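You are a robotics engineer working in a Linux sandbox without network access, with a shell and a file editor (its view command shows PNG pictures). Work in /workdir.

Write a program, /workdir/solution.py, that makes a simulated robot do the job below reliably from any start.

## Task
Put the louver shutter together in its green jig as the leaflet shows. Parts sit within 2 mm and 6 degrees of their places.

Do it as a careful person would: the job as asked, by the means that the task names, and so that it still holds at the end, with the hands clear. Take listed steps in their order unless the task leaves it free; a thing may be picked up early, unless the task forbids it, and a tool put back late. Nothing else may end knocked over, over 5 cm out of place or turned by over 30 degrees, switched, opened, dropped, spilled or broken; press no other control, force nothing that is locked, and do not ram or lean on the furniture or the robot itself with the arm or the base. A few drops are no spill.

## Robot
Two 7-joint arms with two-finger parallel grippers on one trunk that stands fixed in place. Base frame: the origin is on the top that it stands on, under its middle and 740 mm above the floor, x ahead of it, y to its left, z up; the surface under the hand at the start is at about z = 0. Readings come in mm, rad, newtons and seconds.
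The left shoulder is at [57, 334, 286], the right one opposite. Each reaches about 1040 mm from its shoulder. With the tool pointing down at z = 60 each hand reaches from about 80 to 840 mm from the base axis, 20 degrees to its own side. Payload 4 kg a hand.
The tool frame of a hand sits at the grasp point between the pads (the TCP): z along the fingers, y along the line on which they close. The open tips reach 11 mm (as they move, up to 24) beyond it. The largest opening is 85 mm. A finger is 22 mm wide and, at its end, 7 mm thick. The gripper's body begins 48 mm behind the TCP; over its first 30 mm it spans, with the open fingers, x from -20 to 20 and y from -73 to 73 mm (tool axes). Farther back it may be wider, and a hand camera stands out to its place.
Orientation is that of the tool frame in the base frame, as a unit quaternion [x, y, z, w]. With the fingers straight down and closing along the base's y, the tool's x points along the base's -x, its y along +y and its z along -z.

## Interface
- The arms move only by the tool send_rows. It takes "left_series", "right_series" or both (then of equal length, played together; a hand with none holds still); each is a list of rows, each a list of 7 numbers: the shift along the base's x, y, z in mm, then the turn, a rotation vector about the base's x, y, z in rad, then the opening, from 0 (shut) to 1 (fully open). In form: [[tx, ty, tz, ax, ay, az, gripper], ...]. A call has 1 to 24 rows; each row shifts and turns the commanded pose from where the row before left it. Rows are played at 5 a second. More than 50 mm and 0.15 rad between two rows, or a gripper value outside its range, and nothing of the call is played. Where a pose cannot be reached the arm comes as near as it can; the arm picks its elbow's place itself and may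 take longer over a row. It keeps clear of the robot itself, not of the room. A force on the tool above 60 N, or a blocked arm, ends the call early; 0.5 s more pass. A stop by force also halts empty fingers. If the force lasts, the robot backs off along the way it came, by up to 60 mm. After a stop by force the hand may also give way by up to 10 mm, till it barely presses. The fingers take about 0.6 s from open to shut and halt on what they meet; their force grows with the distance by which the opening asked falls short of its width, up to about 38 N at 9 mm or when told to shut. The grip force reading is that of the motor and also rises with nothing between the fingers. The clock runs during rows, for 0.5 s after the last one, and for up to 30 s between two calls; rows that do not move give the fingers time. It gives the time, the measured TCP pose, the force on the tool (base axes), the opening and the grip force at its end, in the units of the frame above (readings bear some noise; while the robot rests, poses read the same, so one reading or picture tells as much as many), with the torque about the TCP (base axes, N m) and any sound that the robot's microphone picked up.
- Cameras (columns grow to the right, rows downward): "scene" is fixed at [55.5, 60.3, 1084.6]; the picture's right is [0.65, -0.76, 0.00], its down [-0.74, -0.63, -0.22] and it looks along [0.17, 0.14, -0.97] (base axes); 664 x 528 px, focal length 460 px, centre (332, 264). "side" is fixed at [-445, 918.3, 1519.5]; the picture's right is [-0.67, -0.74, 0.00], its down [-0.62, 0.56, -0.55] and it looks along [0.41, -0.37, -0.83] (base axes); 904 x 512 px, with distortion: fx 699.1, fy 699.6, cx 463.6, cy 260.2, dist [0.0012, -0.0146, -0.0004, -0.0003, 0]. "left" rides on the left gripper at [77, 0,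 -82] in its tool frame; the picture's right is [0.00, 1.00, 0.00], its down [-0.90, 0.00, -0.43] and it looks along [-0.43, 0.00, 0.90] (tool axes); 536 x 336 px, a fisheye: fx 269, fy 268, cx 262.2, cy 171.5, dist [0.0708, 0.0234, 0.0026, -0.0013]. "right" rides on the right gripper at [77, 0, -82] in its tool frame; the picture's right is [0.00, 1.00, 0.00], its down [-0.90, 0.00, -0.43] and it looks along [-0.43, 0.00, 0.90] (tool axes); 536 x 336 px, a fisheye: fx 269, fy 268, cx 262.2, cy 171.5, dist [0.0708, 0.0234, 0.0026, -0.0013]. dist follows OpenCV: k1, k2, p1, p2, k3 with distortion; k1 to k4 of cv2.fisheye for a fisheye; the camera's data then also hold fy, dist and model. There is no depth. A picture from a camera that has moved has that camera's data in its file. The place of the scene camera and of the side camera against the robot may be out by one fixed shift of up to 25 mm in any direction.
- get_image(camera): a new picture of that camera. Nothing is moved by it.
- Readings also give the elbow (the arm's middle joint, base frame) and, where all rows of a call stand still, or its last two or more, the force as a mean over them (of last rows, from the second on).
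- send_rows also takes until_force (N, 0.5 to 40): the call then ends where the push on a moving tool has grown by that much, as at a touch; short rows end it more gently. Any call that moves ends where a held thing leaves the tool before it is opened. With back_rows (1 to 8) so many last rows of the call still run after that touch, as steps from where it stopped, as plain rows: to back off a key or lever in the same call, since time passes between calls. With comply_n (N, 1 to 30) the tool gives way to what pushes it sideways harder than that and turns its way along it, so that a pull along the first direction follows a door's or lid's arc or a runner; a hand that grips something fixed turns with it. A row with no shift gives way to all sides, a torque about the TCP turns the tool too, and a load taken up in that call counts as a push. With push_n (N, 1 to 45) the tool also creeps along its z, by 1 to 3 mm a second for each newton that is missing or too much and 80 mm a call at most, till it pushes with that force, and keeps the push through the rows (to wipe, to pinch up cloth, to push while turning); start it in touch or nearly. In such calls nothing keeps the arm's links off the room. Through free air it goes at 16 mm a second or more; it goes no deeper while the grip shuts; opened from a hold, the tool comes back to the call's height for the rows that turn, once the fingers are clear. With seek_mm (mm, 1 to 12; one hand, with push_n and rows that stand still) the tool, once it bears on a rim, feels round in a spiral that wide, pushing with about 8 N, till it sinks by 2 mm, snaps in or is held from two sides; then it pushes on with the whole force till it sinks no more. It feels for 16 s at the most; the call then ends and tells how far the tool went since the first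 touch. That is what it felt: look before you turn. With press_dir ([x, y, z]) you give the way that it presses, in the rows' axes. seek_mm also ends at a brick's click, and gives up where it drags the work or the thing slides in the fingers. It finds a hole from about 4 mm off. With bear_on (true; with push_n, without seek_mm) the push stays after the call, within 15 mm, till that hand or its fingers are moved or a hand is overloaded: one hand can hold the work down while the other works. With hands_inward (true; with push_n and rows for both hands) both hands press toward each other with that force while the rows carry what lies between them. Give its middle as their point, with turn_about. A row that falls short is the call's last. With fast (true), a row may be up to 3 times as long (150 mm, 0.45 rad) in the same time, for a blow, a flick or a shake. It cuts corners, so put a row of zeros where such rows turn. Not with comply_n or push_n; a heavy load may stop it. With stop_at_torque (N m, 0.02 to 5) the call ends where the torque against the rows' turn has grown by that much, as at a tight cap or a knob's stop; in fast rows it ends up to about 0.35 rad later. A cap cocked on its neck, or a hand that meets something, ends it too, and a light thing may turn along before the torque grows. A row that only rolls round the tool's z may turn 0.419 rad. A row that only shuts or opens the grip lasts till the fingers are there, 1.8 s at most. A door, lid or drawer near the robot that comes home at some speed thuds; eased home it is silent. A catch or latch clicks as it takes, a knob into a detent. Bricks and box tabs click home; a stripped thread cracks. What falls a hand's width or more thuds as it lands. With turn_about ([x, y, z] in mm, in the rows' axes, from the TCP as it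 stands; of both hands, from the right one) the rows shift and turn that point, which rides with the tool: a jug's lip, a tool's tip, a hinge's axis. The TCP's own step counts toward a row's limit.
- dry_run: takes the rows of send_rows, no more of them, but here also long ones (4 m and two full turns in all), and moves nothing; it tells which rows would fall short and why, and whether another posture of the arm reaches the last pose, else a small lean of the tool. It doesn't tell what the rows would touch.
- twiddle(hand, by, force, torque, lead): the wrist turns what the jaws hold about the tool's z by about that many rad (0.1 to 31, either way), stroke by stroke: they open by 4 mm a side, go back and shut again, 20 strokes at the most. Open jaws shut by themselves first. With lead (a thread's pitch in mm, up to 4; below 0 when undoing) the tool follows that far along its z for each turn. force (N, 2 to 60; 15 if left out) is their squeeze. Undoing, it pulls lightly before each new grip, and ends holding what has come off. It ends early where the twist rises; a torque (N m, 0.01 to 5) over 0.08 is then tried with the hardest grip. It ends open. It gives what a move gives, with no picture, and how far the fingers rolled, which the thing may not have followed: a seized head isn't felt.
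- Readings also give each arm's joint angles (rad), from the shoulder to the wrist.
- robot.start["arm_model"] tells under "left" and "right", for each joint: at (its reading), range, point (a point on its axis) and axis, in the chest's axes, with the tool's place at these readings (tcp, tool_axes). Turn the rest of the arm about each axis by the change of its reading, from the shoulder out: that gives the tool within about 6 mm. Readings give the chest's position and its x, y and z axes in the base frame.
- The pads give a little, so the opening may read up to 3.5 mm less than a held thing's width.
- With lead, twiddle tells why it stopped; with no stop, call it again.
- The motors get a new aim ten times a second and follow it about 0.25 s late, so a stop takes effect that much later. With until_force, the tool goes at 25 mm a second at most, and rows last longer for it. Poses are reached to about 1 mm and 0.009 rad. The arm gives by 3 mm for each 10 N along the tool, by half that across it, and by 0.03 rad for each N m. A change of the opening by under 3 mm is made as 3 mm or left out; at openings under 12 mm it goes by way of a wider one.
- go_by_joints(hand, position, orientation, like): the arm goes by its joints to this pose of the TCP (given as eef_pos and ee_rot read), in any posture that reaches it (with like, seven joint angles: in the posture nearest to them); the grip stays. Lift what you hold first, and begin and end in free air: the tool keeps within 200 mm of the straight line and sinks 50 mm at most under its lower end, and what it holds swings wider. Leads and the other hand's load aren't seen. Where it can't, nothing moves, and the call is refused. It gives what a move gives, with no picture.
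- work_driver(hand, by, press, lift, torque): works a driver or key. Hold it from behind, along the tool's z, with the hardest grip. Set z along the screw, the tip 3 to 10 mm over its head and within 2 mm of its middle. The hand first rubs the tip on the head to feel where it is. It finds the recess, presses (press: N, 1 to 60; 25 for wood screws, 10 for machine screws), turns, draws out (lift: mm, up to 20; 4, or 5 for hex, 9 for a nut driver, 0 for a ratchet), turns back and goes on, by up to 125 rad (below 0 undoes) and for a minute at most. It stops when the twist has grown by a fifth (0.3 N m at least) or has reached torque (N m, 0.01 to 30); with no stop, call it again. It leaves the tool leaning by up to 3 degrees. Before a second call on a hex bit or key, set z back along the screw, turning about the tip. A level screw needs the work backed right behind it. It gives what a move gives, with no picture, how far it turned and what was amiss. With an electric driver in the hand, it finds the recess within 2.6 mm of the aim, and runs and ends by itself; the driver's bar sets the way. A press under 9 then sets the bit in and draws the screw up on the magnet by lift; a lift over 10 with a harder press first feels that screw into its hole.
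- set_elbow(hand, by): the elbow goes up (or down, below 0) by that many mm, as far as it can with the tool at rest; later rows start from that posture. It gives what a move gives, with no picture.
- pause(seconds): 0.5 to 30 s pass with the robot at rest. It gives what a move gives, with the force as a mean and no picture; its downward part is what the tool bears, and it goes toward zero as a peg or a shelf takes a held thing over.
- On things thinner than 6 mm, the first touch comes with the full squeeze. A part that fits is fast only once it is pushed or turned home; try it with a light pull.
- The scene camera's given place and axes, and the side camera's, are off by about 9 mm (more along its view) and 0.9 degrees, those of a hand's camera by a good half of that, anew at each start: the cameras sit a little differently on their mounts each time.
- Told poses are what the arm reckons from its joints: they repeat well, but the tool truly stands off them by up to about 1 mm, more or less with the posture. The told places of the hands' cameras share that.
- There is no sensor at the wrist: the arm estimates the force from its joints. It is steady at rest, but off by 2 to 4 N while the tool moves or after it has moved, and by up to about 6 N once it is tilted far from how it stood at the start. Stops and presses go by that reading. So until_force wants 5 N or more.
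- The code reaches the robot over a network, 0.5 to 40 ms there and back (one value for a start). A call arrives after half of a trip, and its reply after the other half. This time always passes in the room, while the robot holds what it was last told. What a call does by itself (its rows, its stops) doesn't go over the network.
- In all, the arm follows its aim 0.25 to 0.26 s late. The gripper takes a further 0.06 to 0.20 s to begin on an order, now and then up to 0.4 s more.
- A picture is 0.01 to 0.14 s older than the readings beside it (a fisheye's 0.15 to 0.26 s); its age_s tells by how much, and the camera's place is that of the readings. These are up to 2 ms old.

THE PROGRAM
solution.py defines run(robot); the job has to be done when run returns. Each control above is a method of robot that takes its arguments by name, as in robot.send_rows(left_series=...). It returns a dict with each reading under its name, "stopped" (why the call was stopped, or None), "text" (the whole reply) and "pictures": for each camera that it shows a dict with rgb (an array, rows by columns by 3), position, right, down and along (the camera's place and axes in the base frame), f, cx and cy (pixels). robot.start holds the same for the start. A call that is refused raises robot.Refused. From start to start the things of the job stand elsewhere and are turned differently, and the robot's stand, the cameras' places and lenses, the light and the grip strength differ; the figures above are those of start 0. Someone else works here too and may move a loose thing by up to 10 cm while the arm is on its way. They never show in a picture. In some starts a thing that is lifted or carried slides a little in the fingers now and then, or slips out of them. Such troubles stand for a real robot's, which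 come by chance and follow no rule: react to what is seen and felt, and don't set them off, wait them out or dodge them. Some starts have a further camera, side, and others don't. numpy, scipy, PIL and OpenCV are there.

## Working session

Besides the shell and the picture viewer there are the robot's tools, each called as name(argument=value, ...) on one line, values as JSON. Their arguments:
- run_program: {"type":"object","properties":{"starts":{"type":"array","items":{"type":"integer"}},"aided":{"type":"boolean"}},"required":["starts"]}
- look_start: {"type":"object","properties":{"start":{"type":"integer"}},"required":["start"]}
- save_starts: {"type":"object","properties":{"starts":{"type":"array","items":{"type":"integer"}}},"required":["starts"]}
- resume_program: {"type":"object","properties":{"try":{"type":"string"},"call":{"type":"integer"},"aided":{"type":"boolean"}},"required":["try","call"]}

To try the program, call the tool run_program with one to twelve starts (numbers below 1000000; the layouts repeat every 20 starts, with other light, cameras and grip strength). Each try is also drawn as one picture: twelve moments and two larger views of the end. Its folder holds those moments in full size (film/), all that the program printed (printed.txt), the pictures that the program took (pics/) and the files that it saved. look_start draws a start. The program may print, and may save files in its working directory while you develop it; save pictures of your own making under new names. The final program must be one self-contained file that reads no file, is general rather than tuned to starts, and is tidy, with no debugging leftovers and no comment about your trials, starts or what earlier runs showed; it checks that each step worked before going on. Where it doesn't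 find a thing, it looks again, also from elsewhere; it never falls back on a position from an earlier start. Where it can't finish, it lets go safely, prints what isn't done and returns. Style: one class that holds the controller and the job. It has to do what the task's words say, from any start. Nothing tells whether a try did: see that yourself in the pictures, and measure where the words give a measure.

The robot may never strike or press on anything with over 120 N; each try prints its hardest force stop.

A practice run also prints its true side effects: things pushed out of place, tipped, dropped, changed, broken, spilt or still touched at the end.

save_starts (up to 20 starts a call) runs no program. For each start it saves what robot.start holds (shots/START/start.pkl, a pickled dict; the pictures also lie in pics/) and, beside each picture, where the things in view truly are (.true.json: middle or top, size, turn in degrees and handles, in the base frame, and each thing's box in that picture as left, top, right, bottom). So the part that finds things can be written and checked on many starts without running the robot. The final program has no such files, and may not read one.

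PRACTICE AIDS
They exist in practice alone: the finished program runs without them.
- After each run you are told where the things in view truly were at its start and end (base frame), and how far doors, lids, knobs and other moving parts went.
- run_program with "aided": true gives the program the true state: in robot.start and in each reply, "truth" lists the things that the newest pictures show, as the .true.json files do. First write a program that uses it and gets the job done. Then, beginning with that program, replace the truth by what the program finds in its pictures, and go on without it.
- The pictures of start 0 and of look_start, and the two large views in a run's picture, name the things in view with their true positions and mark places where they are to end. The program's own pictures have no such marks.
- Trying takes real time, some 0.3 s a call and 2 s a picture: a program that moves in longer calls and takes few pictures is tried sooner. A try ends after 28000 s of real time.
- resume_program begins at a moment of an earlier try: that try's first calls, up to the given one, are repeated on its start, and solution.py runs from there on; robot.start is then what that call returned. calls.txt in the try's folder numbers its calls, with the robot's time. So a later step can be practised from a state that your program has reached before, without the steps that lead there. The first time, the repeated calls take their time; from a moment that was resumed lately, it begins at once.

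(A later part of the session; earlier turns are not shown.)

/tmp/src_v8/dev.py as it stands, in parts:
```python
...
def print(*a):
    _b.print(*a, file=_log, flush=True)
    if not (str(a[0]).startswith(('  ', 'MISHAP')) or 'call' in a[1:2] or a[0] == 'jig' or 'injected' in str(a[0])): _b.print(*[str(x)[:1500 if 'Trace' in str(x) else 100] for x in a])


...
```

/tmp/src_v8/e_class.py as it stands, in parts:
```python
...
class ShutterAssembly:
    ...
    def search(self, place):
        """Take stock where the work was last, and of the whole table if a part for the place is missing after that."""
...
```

```bash
cd /workdir; for s in 74 75 76 77 78 79 80 81; do echo "== $s: noway $(grep -c 'no way with' runs/044_start$s/log.txt) aside $(grep -c '  aside' runs/044_start$s/log.txt) meet $(grep -c MEET runs/044_start$s/log.txt) press $(grep -c '  press' runs/044_start$s/log.txt) inhand $(grep -c 'in hand' runs/044_start$s/log.txt) stops $(grep -c '^   \[' runs/044_start$s/log.txt)"; done; grep -n -A60 '^slat 7 call' runs/044_start81/log.txt | head -75 | cut -c1-190
```

```text
== 74: noway 0 aside 0 meet 0 press 4 inhand 30 stops 0
== 75: noway 0 aside 0 meet 0 press 4 inhand 31 stops 0
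== 76: noway 0 aside 0 meet 0 press 4 inhand 31 stops 0
== 77: noway 0 aside 0 meet 0 press 4 inhand 32 stops 1
== 78: noway 0 aside 0 meet 0 press 5 inhand 32 stops 2
== 79: noway 0 aside 0 meet 0 press 4 inhand 30 stops 2
== 80: noway 0 aside 1 meet 0 press 4 inhand 33 stops 1
== 81: noway 0 aside 1 meet 1 press 4 inhand 43 stops 1
187:slat 7 call 582 left cost 6.9 0.1 grip (-5.9 0.0 31.3 | -180.0 14.0 -180.0) 15.6  cpu 0.6
188-  elbow 38 [ 69.  52. -11.  69.  26.  58.  90.] [ 0.41 -0.69  0.77  0.01 -0.    0.  ]
189-  look 0.71 (302.2 -243.6 22.0 | -0.0 0.0 -0.1) moved [ 1.2  0.3 -0. ] 
190-  gripped 5.9 29.1 [-0.9, 2.1, 0.7] (-0.4 -0.6 0.1 | 0.0 -0.1 0.2)
191-  cross slat 0.76 
192-  elbow 28 [ 61.  59.  16.  69.   0.  93. -53.] [ 1.45 -0.18 -0.66 -0.   -0.    0.  ]
193-  in hand 0.77 (0.8 -0.4 -2.0 | 0.0 -0.5 -0.4) 5.9 
194-  insert (-2.9 -0.4 43.9 | 0.3 5.7 -0.0) -> (-2.7 -0.4 28.7 | 0.3 5.8 -0.1) [-4.4, 2.1, 2.5]
195-  insert (0.2 -0.1 29.0 | -0.2 3.1 -0.0) -> (-0.2 -0.2 25.4 | -0.3 2.8 -0.2) [-11.4, -0.1, 4.9]
196-  insert (1.2 0.1 26.1 | 0.0 -0.3 0.1) -> (0.1 -0.7 23.9 | -0.3 -0.7 -0.1) [-10.1, 0.4, 3.6]
197-  in hand 0.74 (1.4 -0.3 -0.1 | -0.1 -3.6 -0.1) 5.9 
198-  in hand 0.62 (-0.8 -0.2 0.6 | -1.0 0.0 0.0) 5.9 
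199-  in hand 0.57 (-0.8 0.4 0.6 | -0.7 0.0 0.5) 5.9 
200-  in hand 0.68 (-0.7 0.0 0.4 | -0.6 -0.0 -0.1) 5.9 
201-  insert (2.5 -0.7 43.6 | -0.1 -5.8 0.0) -> (2.6 -0.6 28.6 | -0.1 -5.8 0.0) [-2.0, 1.8, -0.2]
202-  insert (-1.0 -0.4 28.3 | -0.0 -3.1 0.1) -> (-1.1 -0.1 22.0 | -0.0 -3.2 0.2) [-3.9, 0.3, 0.5]
203-  insert (-1.3 0.7 21.6 | 0.4 0.4 0.2) -> (-0.8 0.6 21.5 | 0.4 0.3 0.2) [-12.8, 1.0, 6.5]
204-  in hand 0.83 (1.3 0.3 -2.7 | 0.1 2.9 0.5) 5.9 
205-  confirm 0.08 (1.5 -0.2 -1.7 | 0.0 -0.4 -0.4) [ 0.1 -1.9] 
206-slat 7: it is not in its place
207-MISHAP at call 641 left (346.0 33.4 99.9 | -179.8 -0.0 3.6) {'slat'}
208-  stray slat [4425, 39, 9, 9] [(0.65, '(344.4 76.5 35.1 | 74.4 -11.9 -11.8)'), (0.58, '(310.3 -120.7 7.4 | 98.4 2.8 86.5)')]
209-  flat 0.19 (347.1 75.9 34.7 | 90.0 -0.0 -14.4)
210-  stray slat [4829, 94, 67, 23, 18] [(0.67, '(344.6 76.6 35.0 | 106.8 11.7 168.3)'), (0.43, '(358.8 73.6 39.2 | 113.5 8.3 168.3)')]
211-  flat 0.21 (346.8 75.8 34.5 | 90.0 0.0 165.8)
212-  adopted 
213:slat 7 call 662 left cost 25.6 1.6 grip (-30.8 24.0 -0.0 | -90.0 -0.0 -166.0) 30 MEET (410.0 -280.0 85.0 | 120.5 2.1 -156.4)(8.3 0.0 -31.6 | 0.0 -20.0 0.0) cpu 1.1
214-  look 0.71 (344.6 76.2 34.5 | 106.7 10.9 167.9) moved [ 0.  -0.4 -0.4] 
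215-  gripped 26.0 30.7 [-1.2, 0.9, 0.6] (-0.1 -0.1 -0.3 | -0.2 0.3 0.1)
216-  cross slat 0.66 
217-  in hand 0.81 (1.2 -5.3 -0.2 | 0.0 -0.2 -7.6) 26.0 
218-  elbow 35 [-30.  55.  16. 104. -51.  89. -79.] [-0.09  0.05  0.78  0.   -0.    0.  ]
219-  look 0.67 (410.0 -281.8 78.6 | 120.6 8.7 -152.8) moved [ 1.6  1.6 -0.2] 
220-  gripped 5.9 29.4 [2.9, 2.9, 1.1] (-0.5 -0.0 -0.1 | -0.0 0.0 0.1)
221-  elbow 31 [ 16.  44. -11. 110. -55.  46.  29.] [ 1.58  0.03  0.07  0.    0.   -0.01]
222-  in hand 0.83 (-0.9 -0.4 0.7 | 0.1 -0.6 0.0) 5.9 
223-  insert (-2.9 -0.1 45.9 | -0.2 5.8 0.0) -> (-2.4 -0.3 27.6 | -0.1 5.9 0.3) [1.0, -0.2, 1.8]
224-  insert (-0.4 -0.2 27.4 | -0.0 3.2 -0.3) -> (-0.6 0.0 23.6 | -0.2 3.0 -0.3) [-5.5, -1.9, 2.9]
225-  insert (0.3 -0.1 24.1 | 0.4 -0.0 -0.3) -> (0.1 -0.2 23.2 | 0.4 -0.2 -0.2) [-6.2, -1.5, 2.9]
226-  in hand 0.76 (-0.4 -0.1 -0.3 | 0.7 -3.5 -0.3) 5.9 
227-  in hand 0.81 (-1.0 0.1 -1.0 | 0.5 -3.6 0.5) 5.9 
228-  insert (3.1 -0.4 46.2 | 0.0 -6.0 0.1) -> (3.1 -1.0 29.0 | 0.1 -6.0 -0.0) [1.7, 0.6, 1.9]
229-  insert (-1.3 0.1 29.2 | -0.1 -3.1 0.3) -> (-1.5 0.4 21.9 | -0.2 -3.1 0.3) [0.0, -0.3, -0.6]
230-  insert (-0.9 0.4 21.6 | 0.3 0.2 -0.0) -> (-0.9 0.3 21.7 | 0.3 0.2 -0.0) [-4.7, 1.2, 0.0]
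231-  in hand 0.76 (1.6 -0.1 -1.2 | 0.6 1.2 -0.1) 5.9 
232-  elbow 12 [ 65.  36.  21. 100. -17.  47. -33.] [ 0.5  0.5 -0.7 -0.   0.   0. ]
233-  confirm 0.81 (1.6 -0.9 -0.7 | -1.0 -0.2 -0.2) [ 0.6 -1. ] 
234-cover 1 call 734 left cost 1.1 0.1 grip (59.8 0.0 22.5 | 180.0 12.0 -0.0) 44  cpu 0.2
235-  elbow 13 [-41.  16.  40.  88. -11.  79.  22.] [-0.7   0.    0.4   0.   -0.01  0.  ]
236-  look 0.93 (392.0 535.9 4.5 | -0.0 0.0 1.3) moved [ 0.  -0.8  0. ] 
237-  gripped 33.9 31.2 [-1.7, 1.0, -0.5] (-0.4 0.3 0.0 | 0.1 0.1 -0.3)
238-  cross cover 0.79 
239-  in hand 0.91 (1.2 -0.1 0.8 | 0.0 0.2 -0.4) 33.9 
240-  insert (-0.5 0.2 21.9 | 0.1 3.2 -0.2) -> (-0.0 0.7 11.5 | 0.1 3.2 -0.2) [-1.9, 1.8, -0.5]
241-  insert (-0.4 -0.5 11.5 | -0.1 1.5 0.0) -> (-0.4 -0.7 7.1 | -0.1 1.5 0.0) [-2.3, 1.0, -0.9]
242-  insert (-0.4 -2.1 7.0 | 0.2 1.2 1.0) -> (-0.5 -2.2 7.1 | 0.2 1.2 1.0) [1.2, 1.4, -0.7]
243-  insert (-0.1 2.2 7.0 | -0.4 1.1 -0.7) -> (0.0 2.2 7.1 | -0.3 1.1 -0.8) [-4.1, 1.7, -0.8]
244-  insert (0.4 -0.2 6.7 | 0.1 0.0 -0.1) -> (-0.1 -0.4 0.4 | 0.2 0.2 -0.1) [-3.5, 1.2, 4.8]
245-  in hand 0.91 (-0.2 -0.1 0.0 | 0.0 -0.2 0.3) 33.9 
246-  centred [0.5 0.2] [0.5 0.2] [ 1.1 -1. ] [-3.4, 1.1, 4.8]
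247-  confirm 0.94 (0.7 0.0 0.6 | 0.1 0.3 0.2) [1.8 1.3] 
248-cover 2 call 781 left cost 0.8 0.1 grip (-59.8 0.0 22.5 | 180.0 12.0 180.0) 44  cpu 0.1
249-  look 0.92 (294.4 620.2 4.5 | 0.0 -0.0 168.4) moved [-0.  -0.6  0. ] 
250-  gripped 33.9 31.1 [-1.6, 0.5, -0.2] (-0.4 0.0 -0.3 | -0.1 0.2 -0.1)
251-  cross cover 0.79 
252-  in hand 0.91 (-0.4 0.5 0.7 | -0.1 -0.4 -0.0) 33.9 
253-  insert (0.2 0.3 22.2 | 0.0 3.1 0.1) -> (0.2 0.6 12.4 | 0.0 3.1 0.1) [-1.3, 1.2, -0.4]
254-  insert (-0.0 0.1 12.4 | 0.1 1.6 0.1) -> (0.4 0.2 7.5 | 0.1 1.6 0.1) [-1.6, 2.0, -0.7]
255-  insert (-0.3 -1.9 7.5 | 0.2 1.0 0.9) -> (-0.2 -1.9 7.5 | 0.2 1.0 0.9) [1.6, 0.8, -0.7]
256-  insert (0.4 2.3 7.6 | -0.1 1.2 -0.8) -> (0.6 1.8 6.9 | 0.1 1.4 -0.8) [-3.6, 1.4, -0.3]
257-  insert (-0.3 -0.4 7.3 | -0.1 0.1 -0.1) -> (-0.2 0.6 0.7 | 0.2 0.2 -0.1) [-2.0, 2.8, 5.0]
258-  in hand 0.9 (-0.1 0.0 -0.0 | 0.1 0.0 0.0) 33.9 
259-  centred [-0.9  0.1] [0.1 0.3] [ 0.2 -0.7] [0.9, 2.2, 4.7]
260-  confirm 0.92 (0.7 0.2 0.8 | 0.0 0.3 0.3) [0.2 1.5] 
261-The shutter is together.
```

View /workdir/runs/044_start81/film.png

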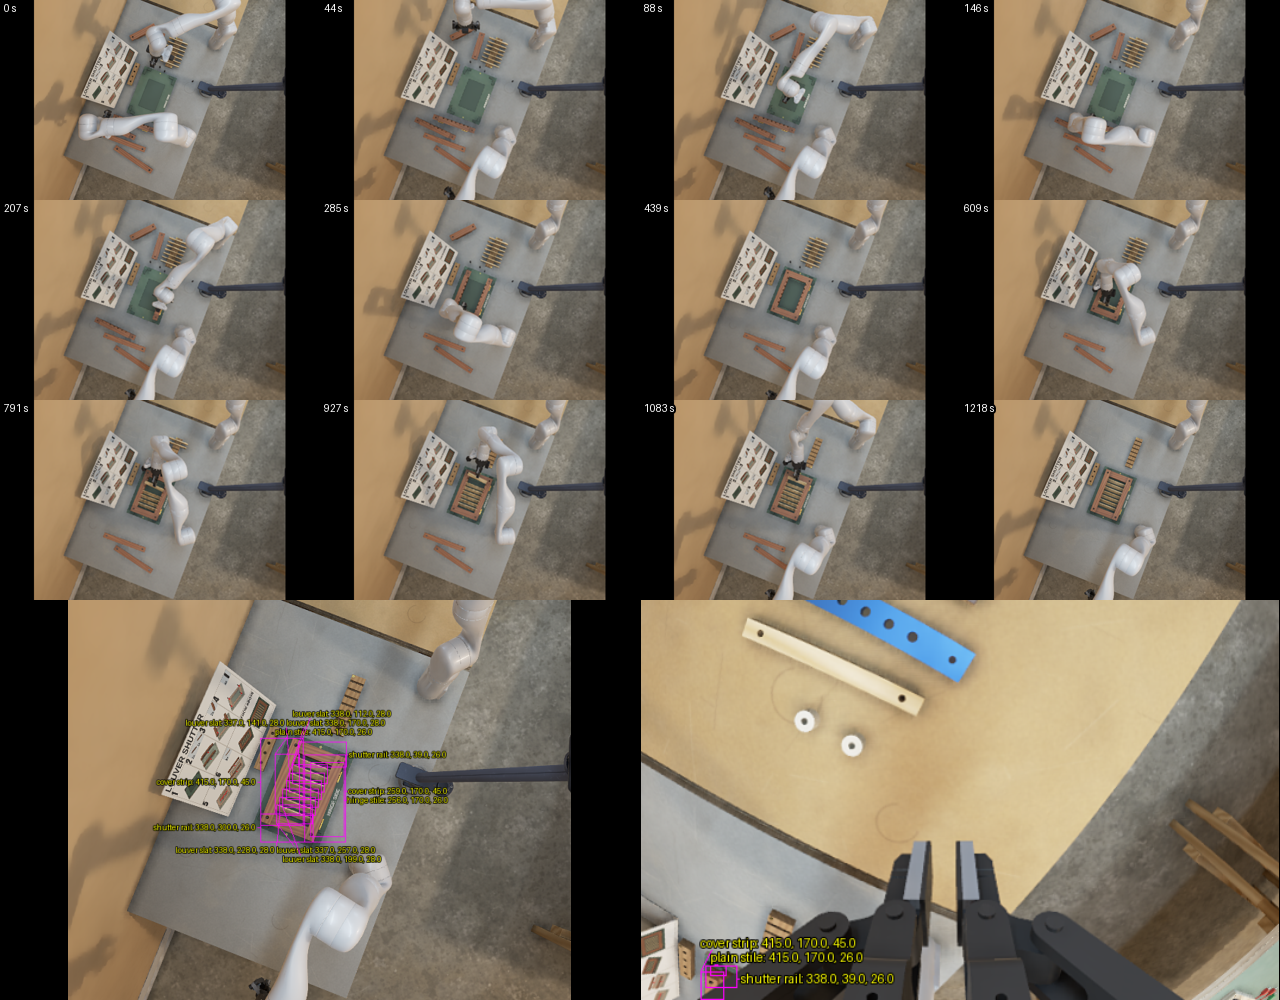

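```bash
cd /workdir; cat > /tmp/sl7.py <<'EOF'
import glob,re,collections
rows=[]
for f in sorted(glob.glob('/workdir/runs/03[5-9]*/log.txt')+glob.glob('/workdir/runs/04*/log.txt')):
    cur=None
    for l in open(f):
        m=re.match(r'(\w+ \w+) call (\d+) (\w+) cost ([\d.]+) ([\d.]+) grip \(([^)]*)\)',l)
        if m: cur=dict(run=f.split('/')[-2],name=m[1],hand=m[3],cost=m[4],grip=m[6],ins=[]); continue
        if cur and l.startswith('  insert'): cur['ins'].append(float(re.search(r'-> \(\S+ \S+ (\S+)',l)[1]))
        if cur and l.startswith('  confirm') and cur['name'].startswith('slat'):
            cur['conf']=l.strip()[:100]; rows.append(cur); cur=None
by=collections.defaultdict(list)
for r in rows: by[r['name']].append((round(r['ins'][-1]),len(r['ins'])))
for k,v in sorted(by.items()): print(k,v)
for r in rows:
    if r['name']=='slat 7': print(r['run'],r['hand'],r['cost'],r['grip'],r['ins'],r['conf'][8:])
EOF
python3 /tmp/sl7.py
```

```text
slat 1 [(9, 3), (12, 3), (9, 3), (8, 3), (11, 3), (10, 3), (10, 3), (10, 3), (10, 3), (10, 6), (11, 3), (10, 3), (11, 3), (9, 3), (10, 3), (11, 3), (9, 3), (11, 3), (9, 3), (12, 6)]
slat 2 [(9, 3), (9, 3), (10, 3), (12, 3), (9, 3), (10, 3), (10, 3), (9, 3), (11, 3), (9, 3), (9, 3), (9, 3), (9, 3), (10, 3), (10, 3), (10, 3), (11, 6), (10, 3), (10, 3), (10, 3), (11, 3)]
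slat 3 [(9, 3), (11, 3), (8, 3), (11, 3), (11, 3), (10, 3), (10, 3), (10, 3), (10, 3), (10, 3), (9, 3), (10, 3), (10, 3), (10, 3), (9, 3), (11, 3), (10, 3), (10, 3), (11, 3), (12, 3)]
slat 4 [(8, 3), (10, 3), (9, 3), (10, 3), (11, 3), (9, 3), (9, 3), (10, 3), (11, 3), (8, 3), (10, 3), (9, 3), (10, 3), (10, 3), (10, 3), (12, 3), (10, 3), (9, 3), (9, 3), (9, 3)]
slat 5 [(9, 3), (11, 3), (9, 3), (8, 3), (12, 3), (9, 3), (9, 3), (11, 3), (12, 3), (10, 3), (11, 3), (11, 3), (11, 3), (11, 3), (10, 3), (10, 3), (10, 3), (10, 3), (10, 3), (10, 5)]
slat 6 [(14, 3), (16, 3), (14, 3), (16, 3), (17, 3), (16, 3), (14, 3), (17, 3), (16, 3), (15, 3), (16, 3), (15, 3), (15, 3), (17, 3), (16, 3), (15, 3), (15, 3), (15, 3), (15, 3), (17, 6)]
slat 7 [(22, 3), (22, 3), (21, 3), (22, 3), (22, 3), (21, 3), (22, 3), (23, 3), (23, 3), (23, 3), (22, 3), (22, 3), (23, 3), (23, 3), (23, 3), (23, 3), (22, 3), (22, 3), (22, 3), (22, 6), (22, 6)]
035_start61 right 8.9 8.3 0.0 31.6 | 180.0 20.0 -0.0 [28.6, 23.0, 21.7] 0.82 (0.3 -0.2 0.1 | -1.0 -0.3 -0.3) [0.6 0.3]
035_start62 right 7.6 5.9 0.0 31.3 | 180.0 14.0 -0.0 [28.6, 22.1, 22.2] 0.82 (0.5 -1.0 -0.2 | -1.2 -0.1 0.0) [ 0.8 -0.5]
035_start63 right 7.6 5.9 0.0 31.3 | 180.0 14.0 -0.0 [28.5, 22.3, 21.4] 0.82 (0.6 -0.8 -0.3 | -1.1 -0.1 -0.0) [ 0.8 -0.4]
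035_start64 left 8.3 -5.9 0.0 31.3 | -180.0 14.0 -180.0 [28.3, 22.1, 21.9] 0.81 (0.3 -0.7 -0.1 | -1.0 -0.1 0.1) [ 0.8 -0.2]
035_start65 right 5.9 8.3 0.0 31.6 | 180.0 20.0 -0.0 [29.2, 22.4, 22.1] 0.83 (0.6 -0.9 -1.0 | -1.2 -0.3 -0.3) [ 0.9 -1.1]
040_start66 right 8.8 5.9 0.0 31.3 | 180.0 14.0 -0.0 [29.2, 21.4, 21.3] 0.82 (0.8 -1.0 -1.4 | -0.6 -0.5 -0.3) [ 0.7 -2. ]
040_start67 right 7.0 5.9 0.0 31.3 | 180.0 14.0 -0.0 [29.3, 22.9, 22.1] 0.83 (0.2 -0.6 -0.7 | -1.0 -0.4 -0.3) [ 0.8 -0.6]
040_start68 right 6.5 5.9 0.0 31.3 | 180.0 14.0 -0.0 [28.4, 23.4, 23.2] 0.82 (1.0 -1.0 -0.7 | -1.1 -0.2 -0.1) [ 0.9 -0.9]
040_start70 right 7.1 5.9 0.0 31.3 | 180.0 14.0 -0.0 [29.0, 22.9, 22.8] 0.81 (0.7 -0.7 -0.8 | -1.0 -0.4 -0.3) [ 0.8 -0.8]
040_start71 right 11.2 8.3 0.0 31.6 | 180.0 20.0 -0.0 [28.7, 22.8, 22.6] 0.78 (0.6 -0.4 -0.3 | -1.0 -0.3 -0.4) [ 0.3 -0.3]
040_start72 right 6.4 8.3 0.0 31.6 | 180.0 20.0 -0.0 [28.8, 23.1, 22.4] 0.81 (0.9 -0.6 -0.6 | -1.2 -0.4 -0.3) [ 0.9 -0.4]
040_start73 right 7.9 5.9 0.0 31.3 | 180.0 14.0 -0.0 [28.2, 23.1, 22.3] 0.82 (0.6 -0.6 -1.0 | -1.1 -0.3 -0.2) [ 0.8 -0.9]
044_start74 right 7.6 5.9 -0.0 31.3 | 180.0 14.0 -0.0 [28.5, 23.3, 23.0] 0.81 (0.7 -0.9 -0.3 | -1.0 -0.1 -0.0) [ 0.6 -0.6]
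044_start75 right 7.6 5.9 0.0 31.3 | 180.0 14.0 -0.0 [28.5, 23.2, 22.9] 0.83 (0.8 -0.7 0.0 | -1.1 -0.1 -0.2) [ 0.6 -0.1]
044_start76 right 7.8 5.9 0.0 31.3 | 180.0 14.0 -0.0 [28.4, 22.4, 22.8] 0.7 (0.9 -1.1 -0.6 | -1.2 -0.0 0.1) [ 0.9 -0.8]
044_start77 right 6.6 5.9 0.0 31.3 | 180.0 14.0 -0.0 [28.5, 23.4, 22.7] 0.82 (1.0 -1.1 -0.8 | -1.2 -0.1 0.0) [ 1.  -1.1]
044_start78 right 7.0 5.9 0.0 31.3 | 180.0 14.0 -0.0 [28.3, 22.1, 22.4] 0.83 (0.8 -1.1 -0.6 | -1.0 -0.1 -0.1) [ 0.8 -1. ]
044_start79 right 7.4 5.9 0.0 31.3 | 180.0 14.0 -0.0 [29.2, 22.3, 22.5] 0.81 (0.4 -0.8 -0.5 | -1.1 -0.3 -0.2) [ 0.9 -0.5]
044_start80 left 6.7 5.9 0.0 31.3 | 180.0 14.0 -0.0 [28.4, 22.7, 21.7] 0.82 (0.4 -0.6 -0.7 | -1.0 -0.3 -0.3) [ 0.6 -0.7]
044_start81 left 6.9 -5.9 0.0 31.3 | -180.0 14.0 -180.0 [28.7, 25.4, 23.9, 28.6, 22.0, 21.5] 0.08 (1.5 -0.2 -1.7 | 0.0 -0.4 -0.4) [ 0.1 -1.9]
044_start81 left 25.6 -30.8 24.0 -0.0 | -90.0 -0.0 -166.0 [27.6, 23.6, 23.2, 29.0, 21.9, 21.7] 0.81 (1.6 -0.9 -0.7 | -1.0 -0.2 -0.2) [ 0.6 -1. ]
```

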